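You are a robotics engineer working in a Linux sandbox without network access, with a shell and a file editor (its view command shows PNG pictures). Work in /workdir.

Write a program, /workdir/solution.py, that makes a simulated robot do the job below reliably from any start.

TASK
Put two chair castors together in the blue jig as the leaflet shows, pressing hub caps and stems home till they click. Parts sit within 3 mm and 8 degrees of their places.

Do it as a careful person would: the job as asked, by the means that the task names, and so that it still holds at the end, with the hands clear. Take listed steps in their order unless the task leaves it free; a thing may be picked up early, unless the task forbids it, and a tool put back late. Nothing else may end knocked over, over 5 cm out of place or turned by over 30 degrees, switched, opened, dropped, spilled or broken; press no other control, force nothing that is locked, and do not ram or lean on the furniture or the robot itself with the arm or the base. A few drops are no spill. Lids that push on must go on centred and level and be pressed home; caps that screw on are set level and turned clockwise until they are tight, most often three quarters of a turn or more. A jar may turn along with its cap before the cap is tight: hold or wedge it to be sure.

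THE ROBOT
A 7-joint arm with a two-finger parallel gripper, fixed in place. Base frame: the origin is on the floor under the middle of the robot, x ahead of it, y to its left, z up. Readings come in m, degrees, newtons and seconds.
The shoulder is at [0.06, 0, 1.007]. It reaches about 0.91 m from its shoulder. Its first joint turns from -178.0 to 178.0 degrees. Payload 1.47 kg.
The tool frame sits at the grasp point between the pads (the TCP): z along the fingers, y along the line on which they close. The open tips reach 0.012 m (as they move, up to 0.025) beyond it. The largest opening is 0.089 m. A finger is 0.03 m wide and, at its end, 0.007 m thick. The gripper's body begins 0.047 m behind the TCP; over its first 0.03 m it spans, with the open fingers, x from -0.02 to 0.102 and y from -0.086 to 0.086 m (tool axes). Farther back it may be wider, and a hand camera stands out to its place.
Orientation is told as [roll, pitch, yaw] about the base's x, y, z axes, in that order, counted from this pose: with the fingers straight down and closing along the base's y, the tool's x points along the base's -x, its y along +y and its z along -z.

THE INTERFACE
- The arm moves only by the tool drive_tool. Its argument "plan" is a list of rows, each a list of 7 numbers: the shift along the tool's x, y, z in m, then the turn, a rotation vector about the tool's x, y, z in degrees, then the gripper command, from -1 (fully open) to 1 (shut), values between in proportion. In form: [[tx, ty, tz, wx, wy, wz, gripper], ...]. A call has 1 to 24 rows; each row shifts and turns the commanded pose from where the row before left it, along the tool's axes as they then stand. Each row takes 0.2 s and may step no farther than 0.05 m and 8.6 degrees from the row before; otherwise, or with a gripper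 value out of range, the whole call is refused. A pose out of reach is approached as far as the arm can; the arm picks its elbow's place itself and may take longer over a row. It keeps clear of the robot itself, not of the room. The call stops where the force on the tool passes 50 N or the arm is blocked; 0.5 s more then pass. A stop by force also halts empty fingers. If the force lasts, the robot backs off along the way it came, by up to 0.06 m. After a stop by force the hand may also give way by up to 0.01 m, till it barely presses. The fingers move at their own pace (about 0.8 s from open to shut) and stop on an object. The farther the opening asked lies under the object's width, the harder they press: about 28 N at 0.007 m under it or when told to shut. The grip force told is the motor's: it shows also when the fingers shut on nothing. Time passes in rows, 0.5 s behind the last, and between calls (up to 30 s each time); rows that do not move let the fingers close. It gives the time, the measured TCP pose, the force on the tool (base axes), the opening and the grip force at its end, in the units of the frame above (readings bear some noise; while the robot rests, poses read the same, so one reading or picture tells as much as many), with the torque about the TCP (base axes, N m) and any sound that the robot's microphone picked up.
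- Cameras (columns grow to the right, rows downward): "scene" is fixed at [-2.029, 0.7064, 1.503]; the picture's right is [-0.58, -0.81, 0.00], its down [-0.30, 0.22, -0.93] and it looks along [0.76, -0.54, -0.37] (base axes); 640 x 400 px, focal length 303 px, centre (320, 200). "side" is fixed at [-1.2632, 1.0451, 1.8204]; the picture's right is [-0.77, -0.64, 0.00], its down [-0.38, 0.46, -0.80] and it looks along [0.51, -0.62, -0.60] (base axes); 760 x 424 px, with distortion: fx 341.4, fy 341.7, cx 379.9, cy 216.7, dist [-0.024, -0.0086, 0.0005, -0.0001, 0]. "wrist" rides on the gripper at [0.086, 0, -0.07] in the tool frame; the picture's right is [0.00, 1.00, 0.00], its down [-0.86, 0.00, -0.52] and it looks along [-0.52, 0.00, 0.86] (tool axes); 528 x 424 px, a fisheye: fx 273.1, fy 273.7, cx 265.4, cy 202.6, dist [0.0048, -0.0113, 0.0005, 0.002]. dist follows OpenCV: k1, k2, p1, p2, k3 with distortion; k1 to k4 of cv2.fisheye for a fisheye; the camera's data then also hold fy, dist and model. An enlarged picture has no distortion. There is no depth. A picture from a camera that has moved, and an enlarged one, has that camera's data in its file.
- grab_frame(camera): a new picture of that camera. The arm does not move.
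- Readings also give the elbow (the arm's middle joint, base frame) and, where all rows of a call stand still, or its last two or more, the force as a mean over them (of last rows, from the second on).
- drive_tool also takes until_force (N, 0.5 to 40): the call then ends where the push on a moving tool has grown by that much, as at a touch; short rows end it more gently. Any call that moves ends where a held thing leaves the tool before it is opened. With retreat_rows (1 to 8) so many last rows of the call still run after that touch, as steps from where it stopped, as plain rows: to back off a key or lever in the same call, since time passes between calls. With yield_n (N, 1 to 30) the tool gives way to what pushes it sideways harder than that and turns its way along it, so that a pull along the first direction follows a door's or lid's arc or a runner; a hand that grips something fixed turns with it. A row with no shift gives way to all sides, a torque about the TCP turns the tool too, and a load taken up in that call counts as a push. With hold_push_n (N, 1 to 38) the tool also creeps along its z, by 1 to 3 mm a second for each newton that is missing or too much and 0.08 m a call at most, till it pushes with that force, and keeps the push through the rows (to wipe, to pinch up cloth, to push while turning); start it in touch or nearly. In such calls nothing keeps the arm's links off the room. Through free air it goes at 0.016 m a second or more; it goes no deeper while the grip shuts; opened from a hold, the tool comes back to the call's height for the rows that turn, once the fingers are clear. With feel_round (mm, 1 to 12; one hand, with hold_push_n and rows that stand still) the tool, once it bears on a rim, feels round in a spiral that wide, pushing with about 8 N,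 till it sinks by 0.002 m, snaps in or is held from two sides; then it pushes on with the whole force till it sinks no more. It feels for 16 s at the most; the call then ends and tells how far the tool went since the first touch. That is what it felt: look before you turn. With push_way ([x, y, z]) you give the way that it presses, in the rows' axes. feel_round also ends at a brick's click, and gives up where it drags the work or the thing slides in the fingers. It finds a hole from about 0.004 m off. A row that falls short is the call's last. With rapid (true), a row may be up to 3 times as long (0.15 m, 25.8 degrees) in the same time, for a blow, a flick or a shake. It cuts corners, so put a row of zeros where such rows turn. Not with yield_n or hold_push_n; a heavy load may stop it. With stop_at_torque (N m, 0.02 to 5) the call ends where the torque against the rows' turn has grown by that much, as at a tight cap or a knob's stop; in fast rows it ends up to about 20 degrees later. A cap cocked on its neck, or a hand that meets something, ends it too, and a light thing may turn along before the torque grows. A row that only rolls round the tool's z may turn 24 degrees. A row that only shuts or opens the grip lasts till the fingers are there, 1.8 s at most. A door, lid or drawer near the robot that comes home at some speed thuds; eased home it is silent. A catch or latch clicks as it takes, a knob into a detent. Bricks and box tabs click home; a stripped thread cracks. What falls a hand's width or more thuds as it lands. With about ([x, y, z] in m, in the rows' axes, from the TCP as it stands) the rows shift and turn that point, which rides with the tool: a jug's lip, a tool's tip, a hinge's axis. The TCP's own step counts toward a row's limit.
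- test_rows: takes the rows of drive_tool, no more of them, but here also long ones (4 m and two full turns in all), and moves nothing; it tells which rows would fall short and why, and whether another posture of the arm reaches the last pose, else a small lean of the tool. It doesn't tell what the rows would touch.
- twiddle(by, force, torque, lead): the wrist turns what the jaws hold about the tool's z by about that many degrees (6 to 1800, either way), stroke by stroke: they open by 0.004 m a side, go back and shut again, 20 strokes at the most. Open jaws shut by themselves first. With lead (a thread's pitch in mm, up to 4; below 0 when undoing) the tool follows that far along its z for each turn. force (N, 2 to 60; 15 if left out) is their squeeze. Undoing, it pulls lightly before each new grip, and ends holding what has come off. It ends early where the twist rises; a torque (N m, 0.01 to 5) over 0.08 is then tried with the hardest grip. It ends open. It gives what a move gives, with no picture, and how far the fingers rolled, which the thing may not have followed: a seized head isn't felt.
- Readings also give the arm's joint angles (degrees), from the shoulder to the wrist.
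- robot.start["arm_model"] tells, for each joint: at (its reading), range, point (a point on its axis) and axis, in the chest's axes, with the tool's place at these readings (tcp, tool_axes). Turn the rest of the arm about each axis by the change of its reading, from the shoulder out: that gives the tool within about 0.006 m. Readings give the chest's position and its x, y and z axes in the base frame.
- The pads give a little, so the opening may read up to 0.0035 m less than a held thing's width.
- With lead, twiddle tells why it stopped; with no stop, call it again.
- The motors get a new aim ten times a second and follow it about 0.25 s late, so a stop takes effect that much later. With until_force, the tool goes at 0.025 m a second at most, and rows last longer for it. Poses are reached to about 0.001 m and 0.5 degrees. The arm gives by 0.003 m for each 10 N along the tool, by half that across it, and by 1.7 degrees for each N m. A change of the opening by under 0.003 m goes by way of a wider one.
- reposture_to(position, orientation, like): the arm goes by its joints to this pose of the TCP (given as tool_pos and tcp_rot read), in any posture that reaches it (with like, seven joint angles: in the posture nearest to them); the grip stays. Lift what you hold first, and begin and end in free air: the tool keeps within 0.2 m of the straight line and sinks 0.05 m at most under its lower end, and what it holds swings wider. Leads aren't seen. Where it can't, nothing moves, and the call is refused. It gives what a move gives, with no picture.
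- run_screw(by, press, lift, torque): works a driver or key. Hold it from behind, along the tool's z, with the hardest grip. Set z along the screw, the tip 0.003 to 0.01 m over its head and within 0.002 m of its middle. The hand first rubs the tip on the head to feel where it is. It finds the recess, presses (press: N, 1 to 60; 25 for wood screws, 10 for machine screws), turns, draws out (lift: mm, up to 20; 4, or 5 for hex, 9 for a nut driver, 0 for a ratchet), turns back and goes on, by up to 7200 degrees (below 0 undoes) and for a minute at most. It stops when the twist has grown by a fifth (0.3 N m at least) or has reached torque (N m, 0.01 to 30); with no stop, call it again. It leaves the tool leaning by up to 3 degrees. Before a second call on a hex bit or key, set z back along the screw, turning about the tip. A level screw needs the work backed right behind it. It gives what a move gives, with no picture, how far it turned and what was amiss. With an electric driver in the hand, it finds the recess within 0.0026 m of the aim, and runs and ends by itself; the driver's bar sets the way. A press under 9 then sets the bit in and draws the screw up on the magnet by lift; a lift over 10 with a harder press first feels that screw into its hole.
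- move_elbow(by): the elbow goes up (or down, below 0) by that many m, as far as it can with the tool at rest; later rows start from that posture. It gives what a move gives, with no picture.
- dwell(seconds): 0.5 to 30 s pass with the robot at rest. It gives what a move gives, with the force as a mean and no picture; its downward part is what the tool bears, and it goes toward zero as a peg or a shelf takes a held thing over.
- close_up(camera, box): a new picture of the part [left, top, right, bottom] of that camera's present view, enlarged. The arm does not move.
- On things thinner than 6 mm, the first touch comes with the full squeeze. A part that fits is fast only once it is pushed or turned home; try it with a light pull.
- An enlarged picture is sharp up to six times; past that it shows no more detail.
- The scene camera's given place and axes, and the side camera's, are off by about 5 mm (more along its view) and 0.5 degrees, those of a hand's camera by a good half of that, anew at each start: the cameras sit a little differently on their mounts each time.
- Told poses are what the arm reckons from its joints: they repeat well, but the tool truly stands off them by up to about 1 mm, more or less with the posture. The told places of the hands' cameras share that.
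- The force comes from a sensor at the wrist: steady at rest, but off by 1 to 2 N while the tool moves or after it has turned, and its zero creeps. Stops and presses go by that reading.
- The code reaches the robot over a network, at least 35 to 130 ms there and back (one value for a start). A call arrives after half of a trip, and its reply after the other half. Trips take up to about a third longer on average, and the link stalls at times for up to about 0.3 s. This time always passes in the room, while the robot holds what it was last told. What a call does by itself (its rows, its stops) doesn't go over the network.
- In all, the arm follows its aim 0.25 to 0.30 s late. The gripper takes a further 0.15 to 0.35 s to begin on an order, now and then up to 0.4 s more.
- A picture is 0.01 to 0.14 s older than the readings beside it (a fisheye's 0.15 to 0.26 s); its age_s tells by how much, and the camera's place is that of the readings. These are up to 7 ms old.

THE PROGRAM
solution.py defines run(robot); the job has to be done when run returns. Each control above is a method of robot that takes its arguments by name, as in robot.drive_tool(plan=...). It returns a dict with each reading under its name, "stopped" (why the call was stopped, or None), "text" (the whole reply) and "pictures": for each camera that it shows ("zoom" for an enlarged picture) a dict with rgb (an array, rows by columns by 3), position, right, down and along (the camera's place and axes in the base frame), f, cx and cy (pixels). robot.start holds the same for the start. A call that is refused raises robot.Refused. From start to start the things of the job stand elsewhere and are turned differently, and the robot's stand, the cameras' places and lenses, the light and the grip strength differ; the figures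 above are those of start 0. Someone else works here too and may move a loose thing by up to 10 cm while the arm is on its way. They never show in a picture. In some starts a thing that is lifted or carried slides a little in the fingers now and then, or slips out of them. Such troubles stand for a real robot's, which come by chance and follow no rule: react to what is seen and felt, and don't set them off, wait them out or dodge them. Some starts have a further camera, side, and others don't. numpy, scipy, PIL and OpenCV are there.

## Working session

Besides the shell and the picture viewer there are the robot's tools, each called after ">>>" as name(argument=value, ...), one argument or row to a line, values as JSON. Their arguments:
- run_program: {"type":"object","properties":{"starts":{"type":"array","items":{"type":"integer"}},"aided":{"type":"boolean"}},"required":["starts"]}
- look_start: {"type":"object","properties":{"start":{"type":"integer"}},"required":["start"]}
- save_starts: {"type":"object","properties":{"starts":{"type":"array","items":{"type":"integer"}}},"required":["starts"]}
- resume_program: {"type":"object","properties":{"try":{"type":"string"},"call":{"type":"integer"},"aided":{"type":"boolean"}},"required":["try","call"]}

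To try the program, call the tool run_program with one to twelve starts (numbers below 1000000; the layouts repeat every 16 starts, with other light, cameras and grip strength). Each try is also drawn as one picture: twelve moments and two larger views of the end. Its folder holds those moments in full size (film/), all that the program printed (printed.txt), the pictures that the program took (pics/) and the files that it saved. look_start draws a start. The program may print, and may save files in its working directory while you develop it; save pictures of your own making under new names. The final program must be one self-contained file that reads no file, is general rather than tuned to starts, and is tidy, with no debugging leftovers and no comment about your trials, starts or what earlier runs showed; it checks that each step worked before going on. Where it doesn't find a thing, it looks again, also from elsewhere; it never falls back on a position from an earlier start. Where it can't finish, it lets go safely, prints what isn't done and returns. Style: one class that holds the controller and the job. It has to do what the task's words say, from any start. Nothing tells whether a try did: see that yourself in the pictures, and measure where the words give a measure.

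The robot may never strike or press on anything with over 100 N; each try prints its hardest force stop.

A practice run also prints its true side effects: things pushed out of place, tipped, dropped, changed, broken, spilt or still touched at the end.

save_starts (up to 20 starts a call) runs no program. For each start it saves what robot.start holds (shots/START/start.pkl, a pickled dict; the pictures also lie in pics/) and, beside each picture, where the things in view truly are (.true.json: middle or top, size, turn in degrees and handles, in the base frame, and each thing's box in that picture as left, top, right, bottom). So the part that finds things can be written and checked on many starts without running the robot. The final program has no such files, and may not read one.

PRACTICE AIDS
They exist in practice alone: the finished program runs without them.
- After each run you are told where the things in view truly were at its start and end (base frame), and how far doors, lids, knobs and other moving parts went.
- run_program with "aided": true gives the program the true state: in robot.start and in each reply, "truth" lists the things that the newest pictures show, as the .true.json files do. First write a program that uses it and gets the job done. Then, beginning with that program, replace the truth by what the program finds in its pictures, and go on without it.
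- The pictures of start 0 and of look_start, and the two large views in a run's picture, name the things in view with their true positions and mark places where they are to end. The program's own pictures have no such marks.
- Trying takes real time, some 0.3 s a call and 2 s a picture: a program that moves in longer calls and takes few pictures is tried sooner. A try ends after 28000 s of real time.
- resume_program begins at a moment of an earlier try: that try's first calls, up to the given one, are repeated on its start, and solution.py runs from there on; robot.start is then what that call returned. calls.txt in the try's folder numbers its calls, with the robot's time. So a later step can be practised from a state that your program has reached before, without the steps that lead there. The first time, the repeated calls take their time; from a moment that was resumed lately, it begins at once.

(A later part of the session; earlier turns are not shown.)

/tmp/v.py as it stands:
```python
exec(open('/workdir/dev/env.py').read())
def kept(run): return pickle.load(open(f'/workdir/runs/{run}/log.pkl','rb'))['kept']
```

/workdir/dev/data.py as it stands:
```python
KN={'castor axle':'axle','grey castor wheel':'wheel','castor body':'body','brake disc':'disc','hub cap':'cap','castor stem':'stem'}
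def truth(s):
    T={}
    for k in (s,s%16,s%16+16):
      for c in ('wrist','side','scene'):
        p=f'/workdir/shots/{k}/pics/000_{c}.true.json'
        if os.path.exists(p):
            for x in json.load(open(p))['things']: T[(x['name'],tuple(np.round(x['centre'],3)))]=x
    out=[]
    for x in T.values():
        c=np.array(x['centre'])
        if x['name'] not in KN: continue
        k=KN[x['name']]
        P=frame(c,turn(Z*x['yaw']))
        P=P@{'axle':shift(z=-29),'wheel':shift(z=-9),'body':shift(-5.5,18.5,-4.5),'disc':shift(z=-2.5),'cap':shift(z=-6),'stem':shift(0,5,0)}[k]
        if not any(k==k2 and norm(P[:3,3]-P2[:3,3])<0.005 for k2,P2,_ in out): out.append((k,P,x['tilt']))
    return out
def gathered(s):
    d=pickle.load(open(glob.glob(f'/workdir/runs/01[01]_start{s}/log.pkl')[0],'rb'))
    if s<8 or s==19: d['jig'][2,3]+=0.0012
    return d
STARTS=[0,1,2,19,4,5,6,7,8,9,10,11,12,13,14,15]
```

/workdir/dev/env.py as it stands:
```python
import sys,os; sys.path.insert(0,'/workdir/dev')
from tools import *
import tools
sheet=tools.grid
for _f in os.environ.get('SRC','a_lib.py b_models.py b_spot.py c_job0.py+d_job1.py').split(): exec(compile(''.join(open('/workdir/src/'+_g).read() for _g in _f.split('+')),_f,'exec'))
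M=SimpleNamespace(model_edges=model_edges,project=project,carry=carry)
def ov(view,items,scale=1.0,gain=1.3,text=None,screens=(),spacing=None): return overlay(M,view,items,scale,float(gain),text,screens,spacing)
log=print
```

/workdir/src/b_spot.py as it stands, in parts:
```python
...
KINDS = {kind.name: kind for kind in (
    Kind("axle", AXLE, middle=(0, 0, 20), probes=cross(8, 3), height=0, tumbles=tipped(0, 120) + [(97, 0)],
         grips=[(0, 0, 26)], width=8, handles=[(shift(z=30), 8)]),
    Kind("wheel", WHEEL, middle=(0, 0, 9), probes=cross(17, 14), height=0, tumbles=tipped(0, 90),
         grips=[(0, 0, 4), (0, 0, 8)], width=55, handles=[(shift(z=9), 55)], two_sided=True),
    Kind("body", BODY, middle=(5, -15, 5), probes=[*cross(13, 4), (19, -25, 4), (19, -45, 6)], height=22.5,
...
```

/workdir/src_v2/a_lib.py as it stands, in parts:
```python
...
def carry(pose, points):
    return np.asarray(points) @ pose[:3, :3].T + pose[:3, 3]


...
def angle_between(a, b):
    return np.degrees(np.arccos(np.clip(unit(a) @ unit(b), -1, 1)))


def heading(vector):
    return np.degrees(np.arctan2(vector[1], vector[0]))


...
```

```bash
cd /workdir && for s in 2 4; do echo == $s; tail -n +3 runs/015_start$s/log.txt | cut -c1-150 | grep -v '^  File\|^    [a-z~ ]' | head -60; done
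```

```text
== 2
axle 1 t=63
  call 40
   confirm axle [ 11.8 -94.8 -16. ] q 0.82
   grip 10.0 (0, -90, 0, 12, -90)
   confirm axle [ 11.7 -94.9 -16. ] q 0.80
   take: miss [ 0.1 -0.  -0.5] gap 7.9 [0.5, 0.2, -0.1]
   test drop -0.19
   DROPPED [ 11.6 -94.9  95.5] gap 17.5
   inspect 0 [ 0.   0.8 -0. ] 0.4 q 0.31 0.37
   inspect 0 [ 0.6 -0.5 -0. ] 0.0 q 0.19 0.23
   inspect 0 [ 0.5  0.9 -0.2] 0.1 q 0.29 0.33
   inspect 0 [-0.  -0.2  0.1] 0.1 q 0.19 0.21
axle 2 t=106
  call 69
   seek axle [ 14.1 -73.2  -3.3] merit 0.66
   examine axle [ 12.9 -90.2  -5.9] merit 0.79 tilt 71 low 0.0 first 0.41
   grip -inf None
   turn -inf None
Traceback (most recent call last):
<run_path>.Stuck: there is no room to grip the axle

real 115 cpu 33
== 4
axle 1 t=66
  call 40
   confirm axle [-207.2 -220.6  -16. ] q 0.74
   grip 10.0 (0, -90, 0, 12, -90)
   confirm axle [-207.2 -220.8  -16. ] q 0.73
   take: miss [ 0.2 -0.8  0.3] gap 8.0 [0.0, -0.1, 0.0]
   hold [-0.7 -0.1  0.3] [-0. -0.  0.] q 0.71 gap 8.0
   insert: left -0.5 of 4.0 [0.0, -0.1, -0.2] False False
   inspect 0 [-0.3  0.5  0.6] 0.2 q 0.89 0.89
axle 1 t=107
  call 64
   confirm axle [ -64.1 -229.5  -16. ] q 0.79
   grip 10.0 (0, -90, 0, 12, -90)
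   confirm axle [ -64.2 -229.8  -16. ] q 0.78
   take: miss [ 0.2  0.3 -0. ] gap 8.0 [-0.2, 0.1, 0.3]
   test drop 0.00
   DROPPED [ -37.7 -175.3  123.2] gap 20.9
axle 2 t=134
  call 81
   seek axle [-173.4 -161.5    9.9] merit 0.53
   examine axle [-182.5 -165.8   -6. ] merit 0.38 tilt 30 low 4.9 first 0.24
   seek axle [-108.  -128.7   -2.2] merit 0.55
   examine axle [-105.4 -119.7    6.7] merit 0.24 tilt 79 low 10.4 first 0.24
   seek axle [-199.5   -4.2    3.2] merit 0.51
   examine axle [-181.3   -2.4   11.3] merit 0.22 tilt 115 low -1.6 first 0.25
   seek axle [-106.7 -118.1   12. ] merit 0.54
   examine axle [-104.9 -120.2    6.5] merit 0.30 tilt 76 low 9.5 first 0.22
   seek axle [-105.2 -106.2   27.9] merit 0.51
   examine axle [-104.4 -119.5    3.5] merit 0.32 tilt 76 low 9.0 first 0.19
   seek axle [-134.5 -125.8    3.8] merit 0.50
   examine axle [-124.7 -108.8    6.3] merit 0.08 tilt 73 low 10.3 first 0.08
   seek axle [-318.9  116.8   52.6] merit 0.56
   examine axle [-318.    83.    56.6] merit 0.21 tilt 63 low 63.3 first 0.31
   seek axle [-385.   -77.7    0.3] merit 0.74
   examine axle [-389.3  -90.5   36. ] merit 0.23 tilt 116 low 23.5 first 0.26
   seek axle [-275.5 -171.6    9.8] merit 0.60
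   examine axle [-272.2 -177.    -1.4] merit 0.36 tilt 15 low 9.5 first 0.54
   seek axle [-181.9 -164.     8.8] merit 0.54
   examine axle [-182.  -169.4  -11. ] merit 0.27 tilt 29 low 0.1 first 0.25
   seek axle [-369.9  -84.1   49.7] merit 0.52
   examine axle [-369.3 -114.2   52. ] merit 0.26 tilt 113 low 42.1 first 0.14
   seek axle [ 104.8 -138.6   28.9] merit 0.52
   examine axle [ 106.5 -123.1    6.8] merit 0.35 tilt 82 low 13.9 first 0.29
   seek axle [ 419.1 -137.4   -0.9] merit 0.55
   examine axle [ 418.8 -119.3   10.9] merit 0.35 tilt 86 low 17.8 first 0.34
   seek axle [ 187.6 -179.5   10.2] merit 0.54
   examine axle [ 181.1 -184.8   -5.8] merit 0.25 tilt 29 low 5.2 first 0.27
   seek axle [366.4  -8.1   3.6] merit 0.58
   examine axle [365.9  11.4  -2.1] merit 0.34 tilt 84 low 3.0 first 0.30
   seek axle [217.5 -96.3   4.4] merit 0.51
   examine axle [ 228.1 -106.2   -4.6] merit 0.30 tilt 98 low 1.8 first 0.30
   seek axle [ 448.9 -112.1   10.4] merit 0.50
   examine axle [ 466.1 -116.7   20.2] merit 0.30 tilt 126 low 0.8 first 0.18
   seek axle [215.9  98.4  39.6] merit 0.51
   examine axle [208.   88.2   5.1] merit 0.21 tilt 30 low 16.4 first 0.08
   seek axle [ 64.7 122.2   9. ] merit 0.62
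   examine axle [ 49.1 108.7   0.9] merit 0.23 tilt 29 low 10.6 first 0.18
   seek axle [136.8 118.3   9.9] merit 0.62
   examine axle [169.1 126.4  -6.5] merit 0.30 tilt 64 low -1.7 first 0.16
   seek axle [132.4 110.5  39.8] merit 0.61
```

```bash
cd /workdir && for s in 8 9; do echo == $s; tail -n +3 runs/015_start$s/log.txt | cut -c1-130 | grep -v '^  File\|^    [a-z~ ]\|confirm\|hold\|inspect\|take:\|insert\|  call\|press' | head -130; done
```

```text
== 8
axle 1 t=57
   grip 10.0 (0, -90, 0, 12, -90)
axle 1 t=92
   grip 10.0 (0, -90, 0, 12, -90)
wheel 1 t=126
   grip -0.3 (0, -180, 15, 12, -90)
   test drop 0.35
   DROPPED [-182.3  -64.4  100.7] gap 66.8
wheel 2 t=171
   seek wheel [-301.7 -150.5   15. ] merit 0.65
   examine wheel [-296.6 -145.9   35.9] merit 0.22 tilt 59 low 29.0 first 0.09
   seek wheel [-301.9 -125.3   15.6] merit 0.64
   examine wheel [-292.2 -120.8    7.3] merit 0.21 tilt 61 low 0.5 first 0.09
   seek wheel [-301.8 -175.5   14.8] merit 0.62
   examine wheel [-308.8 -181.9   23.1] merit 0.37 tilt 83 low 11.2 first 0.05
   seek wheel [-302.   -28.3   14.9] merit 0.62
   examine wheel [-304.3  -15.4   34.4] merit 0.32 tilt 79 low 23.7 first 0.12
   seek wheel [-134.3   21.6   16.1] merit 0.62
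   examine wheel [-134.5   10.3   10.4] merit 0.24 tilt 76 low 1.9 first 0.20
   seek wheel [-301.7  -41.6   15.3] merit 0.62
   examine wheel [-304.   -40.9   39.5] merit 0.34 tilt 79 low 28.8 first 0.11
   seek wheel [-140.8  -18.5   16. ] merit 0.56
   examine wheel [-135.4    1.5   38.4] merit 0.47 tilt 84 low 27.2 first 0.26
   grip -inf None
   turn 25.2 (255, 56, 79, 31, np.float64(8.0))
wheel 3 t=278
wheel 4 t=281
   seek wheel [ -8.2 -93.8  16.1] merit 0.64
   examine wheel [ -8.3 -90.3  35.9] merit 0.28 tilt 61 low 28.6 first 0.17
   seek wheel [-80.8 -93.9  16. ] merit 0.63
   examine wheel [ -73.7 -111.9   17.2] merit 0.31 tilt 87 low 5.9 first 0.17
   seek wheel [-119.2    8.3   15.1] merit 0.58
   examine wheel [-120.8    7.6   18.3] merit 0.37 tilt 89 low 6.8 first 0.17
   seek wheel [-119.3   31.5   15.1] merit 0.56
   examine wheel [-120.6   25.8   16.8] merit 0.36 tilt 88 low 5.3 first 0.15
   seek wheel [-118.8  -12.3   15.7] merit 0.54
   examine wheel [-121.3  -12.2   17.4] merit 0.37 tilt 89 low 6.0 first 0.18
   seek wheel [-219.4  -60.2   14.9] merit 0.53
   examine wheel [-224.8  -60.    -4. ] merit -0.29 tilt 68 low -13.0 first 0.07
   seek wheel [-48.6  68.7  15.5] merit 0.53
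   examine wheel [-60.1  69.1  27.5] merit 0.21 tilt 90 low 16.6 first 0.11
   seek wheel [ -43.2 -102.7   15.7] merit 0.53
   examine wheel [ -36.7 -119.2   -3.4] merit -0.39 tilt 90 low -14.9 first 0.19
   seek wheel [-186.4   -3.4   16.2] merit 0.52
   examine wheel [-177.5   -2.3   11.5] merit 0.34 tilt 89 low -0.0 first 0.15
   seek wheel [-120.9 -131.6   15.3] merit 0.51
   examine wheel [-107.4 -156.2    2.7] merit 0.07 tilt 89 low -8.8 first 0.27
   seek wheel [-30.  -85.8  30.1] merit 0.64
   examine wheel [-19.1 -98.7  21.6] merit 0.32 tilt 72 low 10.7 first 0.11
   seek wheel [-79.9 -94.1  29.7] merit 0.51
   examine wheel [ -72.5 -112.    23.3] merit 0.36 tilt 86 low 10.8 first 0.20
   seek wheel [-206.7  -56.5   30. ] merit 0.50
   examine wheel [-197.3  -70.8   48.6] merit 0.14 tilt 74 low 38.5 first 0.05
   seek wheel [-26.3 -76.6  46.1] merit 0.64
   examine wheel [-22.3 -84.4  66.4] merit 0.30 tilt 73 low 56.6 first 0.04
   seek wheel [-52.2 -77.   45.6] merit 0.63
   examine wheel [ -40.  -108.9   23.2] merit 0.30 tilt 84 low 12.2 first 0.05
   seek wheel [-98.8 -76.9  45.4] merit 0.63
   examine wheel [-78.2 -92.3  17.2] merit 0.26 tilt 75 low 7.0 first 0.07
   seek wheel [-212.   -46.1   45.2] merit 0.53
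   examine wheel [-214.   -55.5   17.9] merit 0.23 tilt 68 low 9.0 first 0.06
   seek wheel [-41.8 -65.1  66.1] merit 0.65
   examine wheel [-60.3 -83.7  40.3] merit 0.24 tilt 62 low 32.7 first 0.04
   seek wheel [-75.6 -64.9  66.5] merit 0.63
   examine wheel [-77.3 -85.   39. ] merit 0.29 tilt 72 low 29.3 first 0.04
   seek wheel [-109.9  -64.4   67.1] merit 0.58
   examine wheel [-87.5 -86.8  38.9] merit 0.29 tilt 62 low 31.4 first 0.03
   seek wheel [-205.8  -36.8   66.3] merit 0.53
   examine wheel [-225.3  -34.8   44.5] merit 0.08 tilt 79 low 33.8 first 0.05
   seek wheel [-161.1   24.6   65.1] merit 0.52
   examine wheel [-155.4   22.3   79.7] merit 0.45 tilt 88 low 68.3 first 0.36
   grip -inf None
   turn 22.4 (255, 72, 67, 22, np.float64(8.0))
wheel 5 t=575
   examine wheel [-137.5    6.8   57. ] merit 0.41 tilt 89 low 45.5 first 0.54
wheel 6 t=588
   seek wheel [-95.7  69.5  15.8] merit 0.67
   examine wheel [-86.6  49.4   0.9] merit -0.22 tilt 89 low -10.6 first 0.13
   seek wheel [-66.   69.5  15.8] merit 0.66
   examine wheel [-61.9  67.3  18.5] merit 0.21 tilt 90 low 7.0 first 0.12
   seek wheel [-291.7   51.6   15.3] merit 0.62
   examine wheel [-300.6   53.4   29.7] merit 0.39 tilt 75 low 19.6 first 0.04
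   seek wheel [-217.    55.2   15.8] merit 0.56
   examine wheel [-225.9   62.8   -3.2] merit -0.26 tilt 89 low -14.6 first 0.66
   seek wheel [-222.2  -56.6   15.7] merit 0.55
   examine wheel [-218.7  -60.8    0.2] merit -0.14 tilt 64 low -7.9 first 0.06
   seek wheel [-135.5   -9.6   15.6] merit 0.54
   examine wheel [-125.2   -3.6   38.8] merit 0.41 tilt 87 low 27.4 first 0.25
   seek wheel [-144.     0.3   15.4] merit 0.53
   examine wheel [-131.7   -0.4   22.2] merit 0.21 tilt 75 low 13.6 first 0.13
   seek wheel [-192.5   57.6   15.7] merit 0.51
   examine wheel [-183.3   67.2   18.3] merit 0.21 tilt 90 low 6.8 first 0.70
   seek wheel [-283.7   31.1   29.3] merit 0.63
   examine wheel [-270.    29.5   45.2] merit 0.20 tilt 53 low 40.3 first 0.03
   seek wheel [-283.7   52.7   29.5] merit 0.61
   examine wheel [-271.7   47.9   43.8] merit 0.18 tilt 53 low 38.7 first 0.01
   seek wheel [-283.4  -64.5   29.8] merit 0.53
   examine wheel [-298.1  -60.9   47.3] merit 0.20 tilt 87 low 35.9 first 0.04
   seek wheel [-184.1    2.    29.8] merit 0.52
   examine wheel [-177.6   -4.3   11.5] merit 0.27 tilt 89 low 1.3 first 0.26
   seek wheel [-201.3  -56.5   29.6] merit 0.50
   examine wheel [-201.4  -58.8   19.9] merit 0.17 tilt 63 low 10.0 first 0.03
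   seek wheel [-215.6  -40.8   45.9] merit 0.55
   examine wheel [-227.6  -43.4   19.6] merit 0.10 tilt 79 low 8.9 first 0.06
   seek wheel [-274.3  -52.9   45.9] merit 0.51
   examine wheel [-267.   -48.8   65.6] merit 0.18 tilt 59 low 58.7 first 0.03
   seek wheel [-210.9  -30.1   66.4] merit 0.54
   examine wheel [-191.9  -23.1   54.8] merit 0.09 tilt 81 low 43.9 first 0.06
   seek wheel [-147.1   19.3   67.8] merit 0.50
   examine wheel [-135.6   18.    41.4] merit 0.38 tilt 86 low 30.1 first 0.35
   seek wheel [ 1.  68.6 15.3] merit 0.68
   examine wheel [ 7.7 74.  -3.1] merit -0.46 tilt 76 low -13.3 first 0.13
   seek wheel [-88.5  68.8  15.5] merit 0.68
   examine wheel [-100.8   73.9    1.9] merit -0.30 tilt 89 low -9.6 first 0.15
   seek wheel [-24.7  68.6  15.3] merit 0.67
   examine wheel [-49.6  85.1  31.6] merit 0.10 tilt 88 low 20.1 first 0.10
   seek wheel [-143.4   32.6   16. ] merit 0.64
   examine wheel [-157.2   21.5   39.3] merit 0.29 tilt 74 low 29.2 first 0.17
   seek wheel [  9.1 -92.6  15.8] merit 0.61
   examine wheel [ 35.  -96.1   7.6] merit 0.16 tilt 62 low 2.5 first 0.15
   seek wheel [-138.6    0.6   16.9] merit 0.54
   examine wheel [-134.2    5.9   39.7] merit 0.30 tilt 81 low 28.8 first 0.17
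   seek wheel [-75.2 114.4  16.6] merit 0.50
   examine wheel [-74.4 113.   -9.2] merit -0.55 tilt 76 low -19.6 first 0.09
   seek wheel [-74.1  68.3  29.5] merit 0.68
   examine wheel [-75.1  68.3  15.5] merit 0.30 tilt 90 low 4.0 first 0.23
   seek wheel [-141.4   44.7   30.3] merit 0.63
   examine wheel [-139.5   31.9    5.8] merit 0.20 tilt 83 low -5.3 first 0.20
   seek wheel [  1.1 -83.6  30.7] merit 0.62
   examine wheel [-17.7 -89.   53.8] merit 0.30 tilt 72 low 44.1 first 0.08
== 9
axle 1 t=61
   grip 10.0 (0, -90, 0, 12, -90)
   DROPPED [-29.4 -43.2 123.1] gap 0.0
axle 2 t=104
   seek axle [ 27.9 -86.3  11. ] merit 0.64
   examine axle [  31.1 -103.9   -5.4] merit 0.76 tilt 77 low -0.2 first 0.26
   grip -inf None
   turn 27.9 (270, 64, 64, 13, np.float64(8.0))
   lay down [-166.6 -174.3   20.5] merit -3.2
axle 3 t=156
   seek axle [-162.5 -163.7    7.5] merit 0.78
   grip 10.0 (0, -90, 0, 12, -90)
axle 1 t=202
   grip 9.1 (0, -90, 0, 12, -90)
   test drop 0.29
   DROPPED [-126.2  -67.4  124.3] gap 20.4
axle 2 t=232
   seek axle [-259.3 -112.1    8. ] merit 0.69
   grip 9.5 (0, -90, 0, 12, -90)
wheel 1 t=287
   grip 9.2 (0, -90, 0, 12, -90)
   test drop 0.41
   DROPPED [ 75.6 -42.7  98. ] gap 66.8
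wheel 2 t=326
   seek wheel [172.1 -59.5  -6.1] merit 0.71
   grip 9.8 (0, -105, 0, 12, -90)
wheel 1 t=373
   grip 10.0 (0, -90, 0, 12, -90)
body 1 t=416
   grip 8.2 (0, -90, 3, 12, -90)
body 1 t=454
   grip 8.3 (0, -90, 0, 12, -90)
disc 1 t=493
   grip 3.1 (0, -135, 0, 12, 0)
   test drop -0.19
   DROPPED [  62.  -181.    68.8] gap 38.8
disc 2 t=521
   seek disc [  61.1 -184.5   -4.9] merit 0.83
   examine disc [  61.9 -181.5    4. ] merit 0.89 tilt 0 low 19.8 first 0.67
   grip 3.1 (0, -135, 0, 12, 0)
disc 1 t=579
   grip 3.1 (0, -45, 0, 12, 0)
wheel 1 t=622
   grip 10.0 (0, -90, 0, 12, -90)
wheel 1 t=659
   grip 10.0 (0, -90, 0, 12, -90)
   test drop 0.94
   DROPPED [50.5 10.3 98.6] gap 66.5
wheel 2 t=695
   seek wheel [ 11.1 -16.5  10. ] merit 0.59
   examine wheel [ 17.2 -10.5  13.1] merit 0.82 tilt 30 low 16.7 first 0.39
   grip 4.8 (0, 75, -3, 12, -90)
cap 1 t=760
   grip 10.0 (0, -90, 0, 12, -90)
cap 1 t=860
   grip 8.2 (0, -90, 6, 12, -90)
stem 1 t=917
   grip 10.0 (0, -90, 0, 12, -90)
   test drop 0.56
   DROPPED [ -50.8 -108.1   96.7] gap 23.6
stem 2 t=958
   grip 10.0 (0, -90, 0, 12, -90)
stem 1 t=1286
   seek stem [ 362.1 -144.9   49.7] merit 0.51
   examine stem [ 354.1 -128.9   37.8] merit 0.27 tilt 0 low 45.9 first 0.12
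Traceback (most recent call last):
<run_path>.Stuck: no stem could be found

real 1502 cpu 662
```

View /workdir/runs/015_start4/film.png

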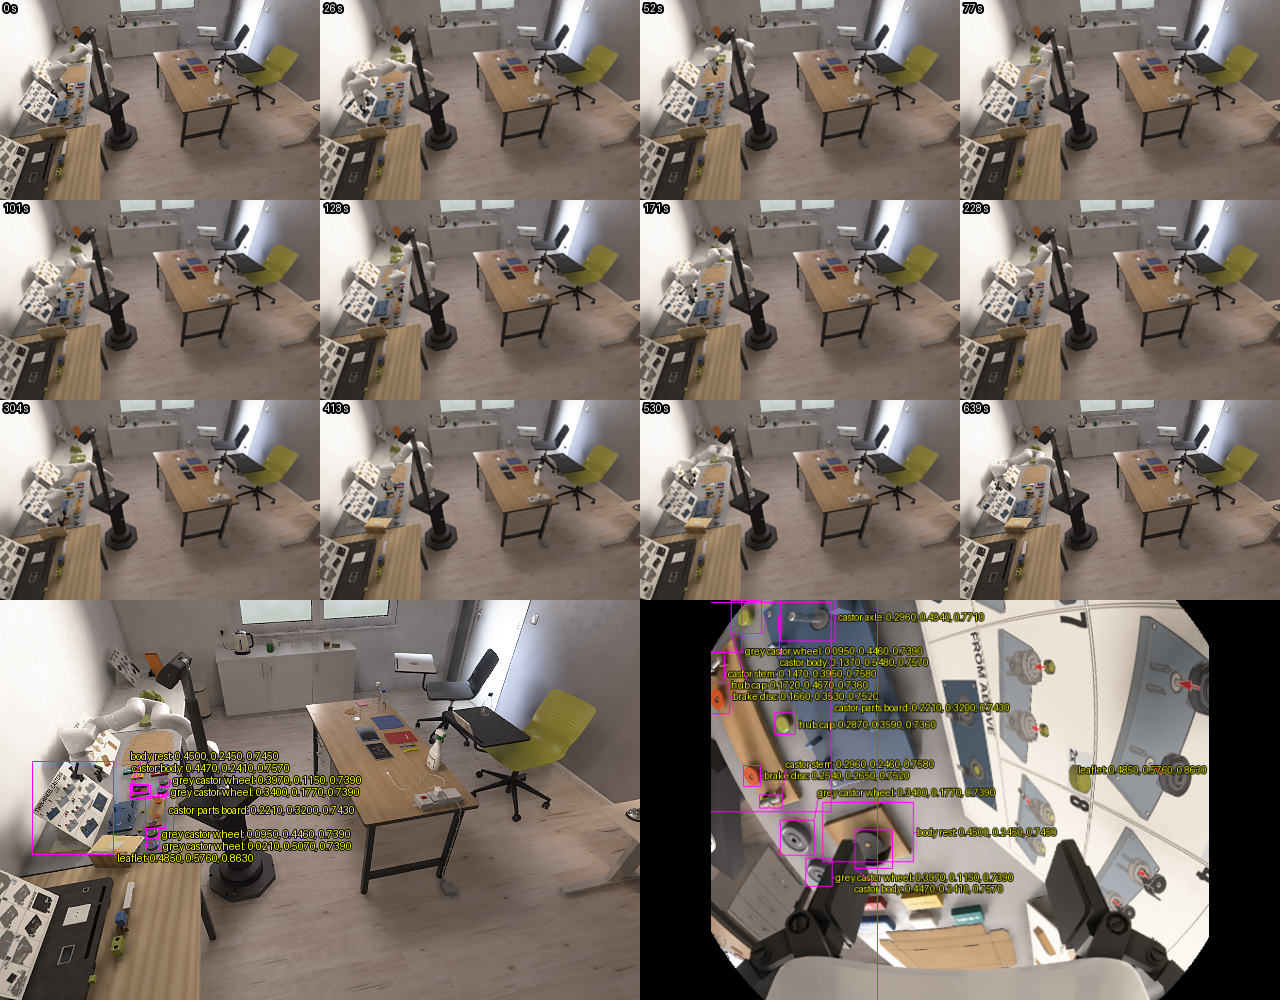

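```bash
cd /workdir && cat > /tmp/1.py <<'E'
exec(open('/tmp/v.py').read())
K=kept('015_start4')
ims=[ov(v,[],1.0,text=f'4 {t} {n}') for t,v,k,p,tool,gap,n in K if t=='look' and n>70][:6]
K=kept('015_start8')
ims+=[ov(v,[],1.0,text=f'8 {t} {n}') for t,v,k,p,tool,gap,n in K if t=='look' and n>70][:2]
K=kept('015_start2')
ims+=[ov(v,[(KINDS[k].solids,p)],1.0,text=f'2 {t} {k} {n}') for t,v,k,p,tool,gap,n in K if t=='examine']
K=kept('015_start9')
ims+=[ov(v,[(KINDS[k].solids,p)],1.0,text=f'9 {t} {k} {n}') for t,v,k,p,tool,gap,n in K if t=='examine'][0:6:4]
sheet(ims,4,size=400)
E
python /tmp/1.py; grep -n "examine\|DROPPED\|turn\|lay" runs/015_start8/log.txt | grep -v "merit 0.[0-4]\|merit -0" | cut -c1-130
```

```text
28:   DROPPED [-182.3  -64.4  100.7] gap 66.8
49:   turn 25.2 (255, 56, 79, 31, np.float64(8.0))
100:   turn 22.4 (255, 72, 67, 22, np.float64(8.0))
182:   turn 6.0 (255, 96, 36, 21, np.float64(8.0))
265:   examine wheel [-268.3 -128.1   -5.7] merit 0.74 tilt 23 low 0.7 first 0.79
279:   DROPPED [-32.5 -26.7  99.1] gap 66.4
300:   DROPPED [-65.7  12.8  99.6] gap 65.2
308:   examine body [-168.2   88.2   -3. ] merit 0.69 tilt 9 low -0.3 first 0.81
349:   DROPPED [ 68.1 -56.6  97.4] gap 66.4
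355:   examine wheel [190.  -67.7  -7.1] merit 0.88 tilt 20 low 0.3 first 0.92
378:   DROPPED [-69.3   9.4  96.5] gap 34.0
398:   examine cap [-113.3 -104.4   -5. ] merit 0.75 tilt 90 low -0.7 first 0.74
400:   turn 24.3 (90, 312, 69, 42, np.float64(7.3))
407:   examine cap [ 214.4 -120.3  -16. ] merit 0.92 tilt 0 low 0.2 first 0.47
420:   examine cap [  68.9 -121.    -7.7] merit 0.87 tilt 49 low -0.1 first 0.38
422:   turn 8.8 (270, 72, 28, 23, np.float64(8.0))
425:   lay down [ 194.8 -116.4   14. ] merit -3.3
429:   examine cap [ 198.6 -118.5  -16. ] merit 0.92 tilt 0 low 0.6 first 0.54
434:   DROPPED [117.5 -48.4  99.1] gap 33.5
446:   examine cap [ 226.  -115.8   -3.9] merit 0.90 tilt 179 low -0.7 first 0.93
448:   turn 31.1 (285, 144, 86, 35, np.float64(3.3))
451:   lay down [ 180.9 -106.6   12.4] merit -2.2
455:   examine cap [ 187.7 -108.7  -16. ] merit 0.91 tilt 0 low -0.0 first 0.57
459:   DROPPED [ 187.5 -108.5   99. ] gap 0.0
463:   examine cap [ 189.4 -108.4  -16. ] merit 0.92 tilt 0 low -0.1 first 0.56
```

View /tmp/a.png

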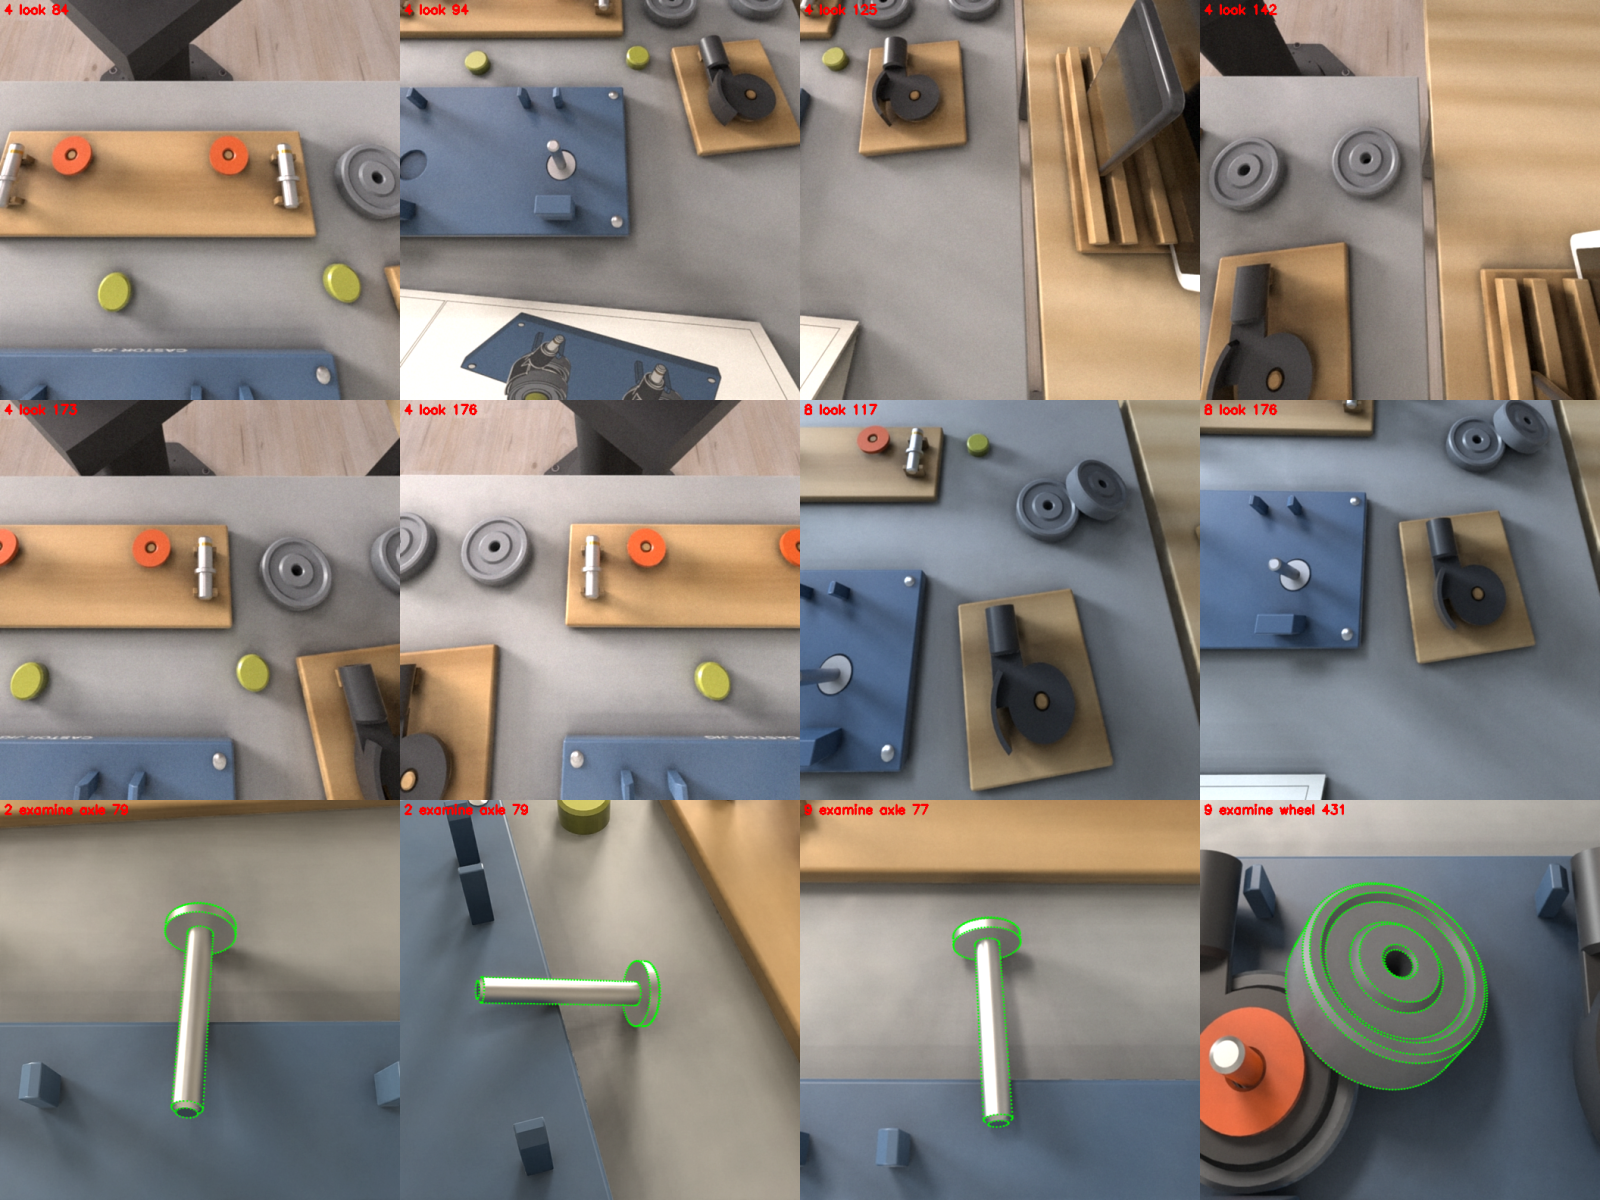

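```bash
cd /workdir && cat > /tmp/1.py <<'E'
exec(open('/tmp/v.py').read())
K=kept('015_start8')
E=[k for k in K if k[0]=='examine' and k[2]=='cap']
E=[k for k in E if angle_between(k[3][:3,2],Z)>80][-6:]
ims=[ov(v,[(KINDS[k].solids,p)],1.0,text=f'{t} {k} {n}',spacing=0.002) for t,v,k,p,tool,gap,n in E]
E=[k for k in K if k[0]=='examine' and k[2]=='body'][-2:]
ims+=[ov(v,[(KINDS[k].solids,p)],1.0,text=f'{t} {k} {n}',spacing=0.002) for t,v,k,p,tool,gap,n in E]
sheet(ims,4,size=400)
E
python /tmp/1.py; grep -h "left the tool" -B3 -A1 runs/01[345]*/spy.txt | cut -c1-150 | head -40
```

```text
137 drive_tool 9 {'until_force': 6} t 211.4 [0.0891, 0.655, 0.7574] [0.1, -0.1, 150.3] F [0.0, 0.3, 0.1] gap 0.0668 0.1  
138 drive_tool 1 {} t 213.4 [0.0891, 0.655, 0.7576] [0.1, -0.1, 150.3] F [0.0, 0.2, 0.2] gap 0.0544 27.5  
139 drive_tool 4 {} t 214.8 [0.0887, 0.6555, 0.7729] [0.0, -0.1, 150.3] F [-0.2, 0.1, -0.3] gap 0.0544 27.9  
140 drive_tool 4 {} t 216.8 [0.0893, 0.655, 0.8457] [0.2, -0.2, 150.3] F [0.2, -0.2, 0.1] gap 0.0 22.4 stopped in row 4: the held thing left the tool;
141 drive_tool 12 {} t 219.8 [0.4506, 0.5498, 0.8459] [-0.2, -0.1, -134.7] F [0.1, 0.2, 0.1] gap 0.0 22.5  
--
52 drive_tool 4 {} t 82.7 [0.07, 0.4467, 0.7961] [0.0, 0.1, -135.1] F [0.2, -0.1, -0.5] gap 0.0082 27.7  
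53 drive_tool 4 {} t 84.1 [0.0696, 0.4471, 0.8695] [0.1, 0.1, -135.1] F [0.5, -0.2, -0.7] gap 0.0082 28.5  
54 drive_tool 10 {} t 86.7 [0.3666, 0.4936, 0.8679] [0.0, 0.1, -135.1] F [0.0, 0.0, -0.2] gap 0.0 22.3  
55 drive_tool 3 {} t 87.5 [0.3669, 0.4937, 0.8675] [0.1, 0.1, -135.1] F [0.1, -0.2, -0.2] gap 0.0 22.8 stopped in row 1: the held thing left the tool;
57 drive_tool 7 {} t 89.7 [0.3668, 0.4936, 0.7999] [0.1, 0.1, -135.1] F [0.0, 0.0, -0.1] gap 0.0 22.4  
--
226 drive_tool 1 {} t 344.0 [0.1665, 0.4946, 0.7741] [0.1, -0.1, -90.1] F [-0.2, 0.0, 0.0] gap 0.0288 21.6  
227 drive_tool 4 {} t 345.4 [0.1668, 0.4946, 0.7893] [0.1, -0.1, -90.1] F [0.1, -0.1, 0.0] gap 0.0288 21.9  
228 drive_tool 4 {} t 346.8 [0.1663, 0.4947, 0.846] [0.1, -0.1, -90.1] F [0.2, -0.2, -0.2] gap 0.0145 2.3  
229 drive_tool 8 {} t 347.8 [0.1782, 0.4963, 0.8468] [0.3, -0.1, -88.4] F [1.5, -0.4, -0.7] gap 0.0 17.9 stopped in row 3: the held thing left the too
230 drive_tool 10 {} t 350.3 [0.3767, 0.5515, 0.846] [0.2, 0.1, -44.6] F [0.2, 0.1, -0.2] gap 0.0 18.0  
--
116 drive_tool 10 {'until_force': 5} t 186.2 [0.09, 0.6549, 0.7577] [0.0, 5.9, 134.9] F [0.0, 0.1, -0.1] gap 0.0664  
117 drive_tool 1 {} t 188.0 [0.09, 0.655, 0.7581] [0.0, 5.9, 134.9] F [-0.2, 0.2, -0.2] gap 0.0547  
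118 drive_tool 4 {} t 189.4 [0.0893, 0.6544, 0.7722] [0.1, 5.9, 134.9] F [0.5, 0.1, -0.3] gap 0.0547  
119 drive_tool 6 {} t 192.0 [0.0912, 0.6545, 0.8465] [0.3, 5.8, 134.9] F [0.1, 0.1, -0.1] gap 0.0  stopped in row 6: the held thing left the tool; the
120 dwell 0 {'seconds': 1.0} t 193.6 [0.0912, 0.6545, 0.8464] [0.3, 5.8, 134.9] F [0.0, 0.0, -0.2] gap 0.0  
--
245 drive_tool 10 {'until_force': 5} t 396.6 [0.1498, 0.5638, 0.7576] [-0.1, 6.1, -90.0] F [0.1, -0.1, -0.1] gap 0.0668  
246 drive_tool 1 {} t 398.6 [0.1498, 0.5639, 0.7578] [-0.1, 6.2, -90.0] F [0.0, 0.1, 0.0] gap 0.0545  
247 drive_tool 4 {} t 400.1 [0.1496, 0.5635, 0.7729] [-0.1, 6.1, -90.0] F [0.0, 0.1, -0.5] gap 0.0545  
248 drive_tool 6 {} t 402.9 [0.1499, 0.5645, 0.8455] [-0.1, 6.2, -90.0] F [0.2, -0.1, -0.1] gap 0.0  stopped in row 6: the held thing left the tool; t
249 dwell 0 {'seconds': 1.0} t 404.5 [0.1499, 0.5645, 0.8456] [-0.1, 6.2, -90.0] F [-0.1, -0.1, -0.2] gap 0.0  
--
51 drive_tool 1 {} t 80.7 [0.2608, 0.2656, 0.781] [0.0, 0.2, -135.1] F [-0.4, 0.3, 0.1] gap 0.008  
52 drive_tool 4 {} t 82.2 [0.2613, 0.265, 0.7962] [0.0, 0.2, -135.0] F [-0.1, 0.4, -0.6] gap 0.008  
53 drive_tool 6 {} t 84.0 [0.2608, 0.2643, 0.8692] [0.0, 0.2, -135.0] F [0.2, 0.1, -0.1] gap 0.008  
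54 drive_tool 15 {} t 87.2 [0.2869, 0.4976, 0.869] [0.0, 0.1, -134.9] F [-0.1, 0.7, -0.2] gap 0.0  stopped in row 13: the held thing left the tool; th
55 dwell 0 {'seconds': 1.0} t 88.8 [0.2879, 0.4974, 0.8693] [0.0, 0.2, -135.0] F [0.0, 0.3, 0.0] gap 0.0  
```

View /tmp/a.png

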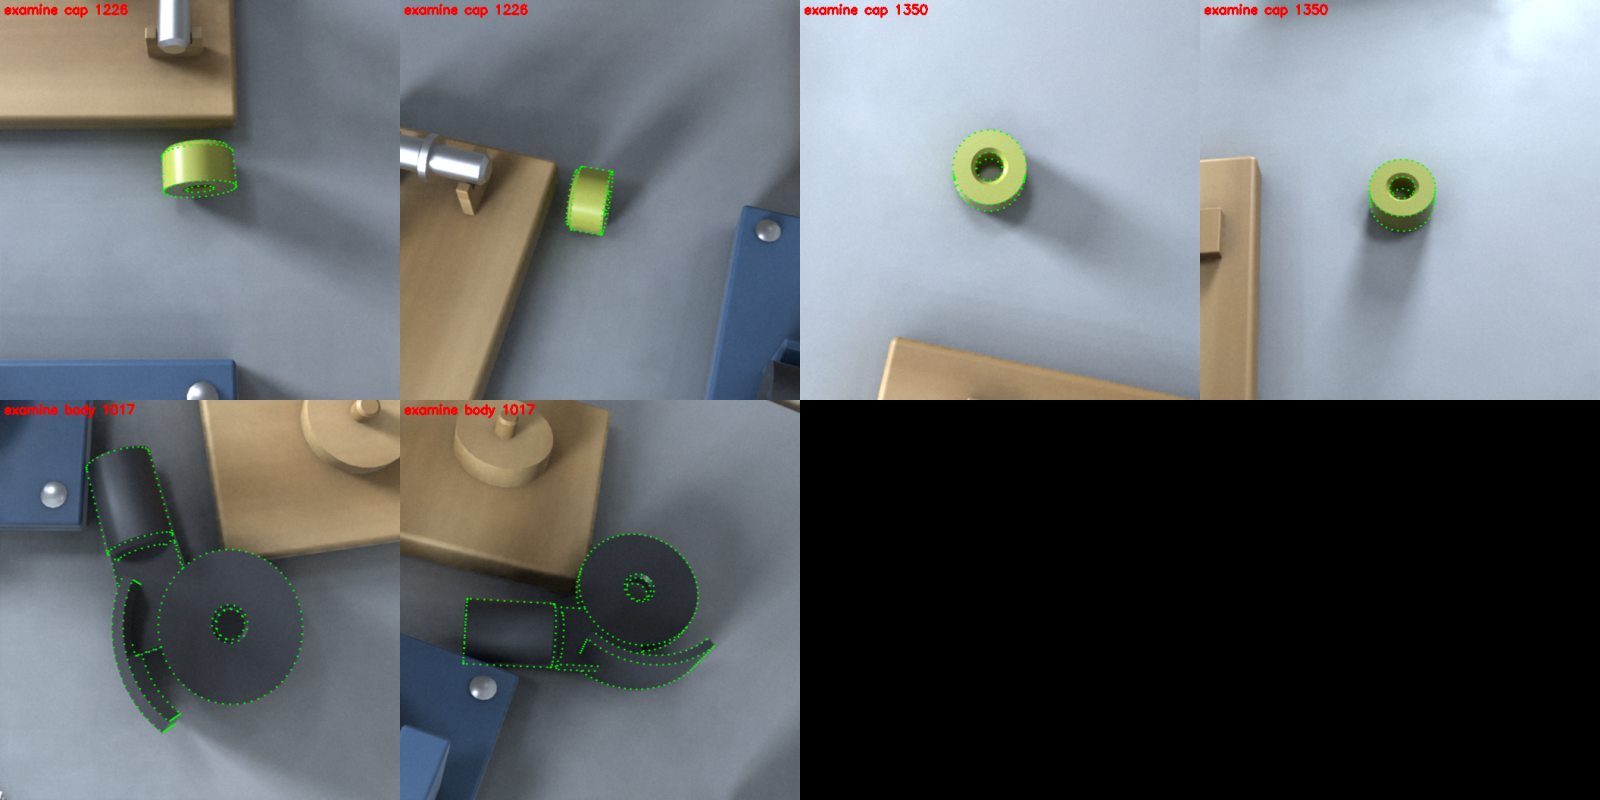

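```bash
cd /workdir && cat > /tmp/3.py <<'E'
exec(open('/workdir/dev/env.py').read()); exec(open('/workdir/dev/data.py').read())
import json
np.set_printoptions(precision=0)
for s in STARTS:
    d=gathered(s); J=d['jig']; T={}
    for k in (s,s%16,s%16+16):
      for c in ('wrist','side','scene'):
        p=f'/workdir/shots/{k}/pics/000_{c}.true.json'
        if os.path.exists(p):
            for x in json.load(open(p))['things']: T[(x['name'],tuple(np.round(x['centre'],2)))]=x
    P=np.array([carry(inv(J),x['centre']) for x in T.values() if x['name'] in KN])*1000
    out=[]
    for x in T.values():
        if x['name'] in KN: continue
        c=carry(inv(J),x['centre'])*1000
        if x['centre'][2]>0.765 and np.abs(c[:2]).max()<650: out.append(f"{x['name'][:9]} {c}"+(f" sz{np.array(x['size'])*1000} y{x['yaw']-heading(J[:3,0]):.0f} t{x['tilt']:.0f}" if s in(0,4) or x['name']=='leaflet' and 0 else ''))
    print(s,P.min(0)[:2],P.max(0)[:2],'; '.join(out))
E
python /tmp/3.py
```

```text
0 [-280. -241.] [310.  51.] 
1 [-259. -234.] [275.  63.] phone [-382.  -15.   66.]; display t [-429.  -15.   65.]
2 [-258. -198.] [270.  66.] 
19 [-266. -245.] [279.  72.] 
4 [-274. -230.] [269. -61.] phone [-381.  -13.   66.] sz[ 68.   8. 140.] y90 t0; display t [-429.  -14.   65.] sz[213.  10. 138.] y90 t0
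5 [-310. -229.] [296. 112.] 
6 [-274. -227.] [266.  26.] 
7 [-293. -229.] [301.  56.] phone [-382.  -13.   66.]; display t [-429.  -14.   65.]
8 [-320. -185.] [298.   7.] phone [-381.  -14.   66.]; display t [-429.  -14.   65.]
9 [-273. -226.] [272.  19.] 
10 [-292. -248.] [252.  27.] 
11 [-272. -230.] [301.  75.] phone [-382.  -15.   66.]; display t [-429.  -15.   65.]
12 [-276. -212.] [263.  64.] phone [-381.  -14.   65.]; display t [-428.  -13.   64.]
13 [-267. -227.] [304.  -0.] 
14 [-242. -230.] [297.  80.] 
15 [-253. -229.] [302. -23.] 
```

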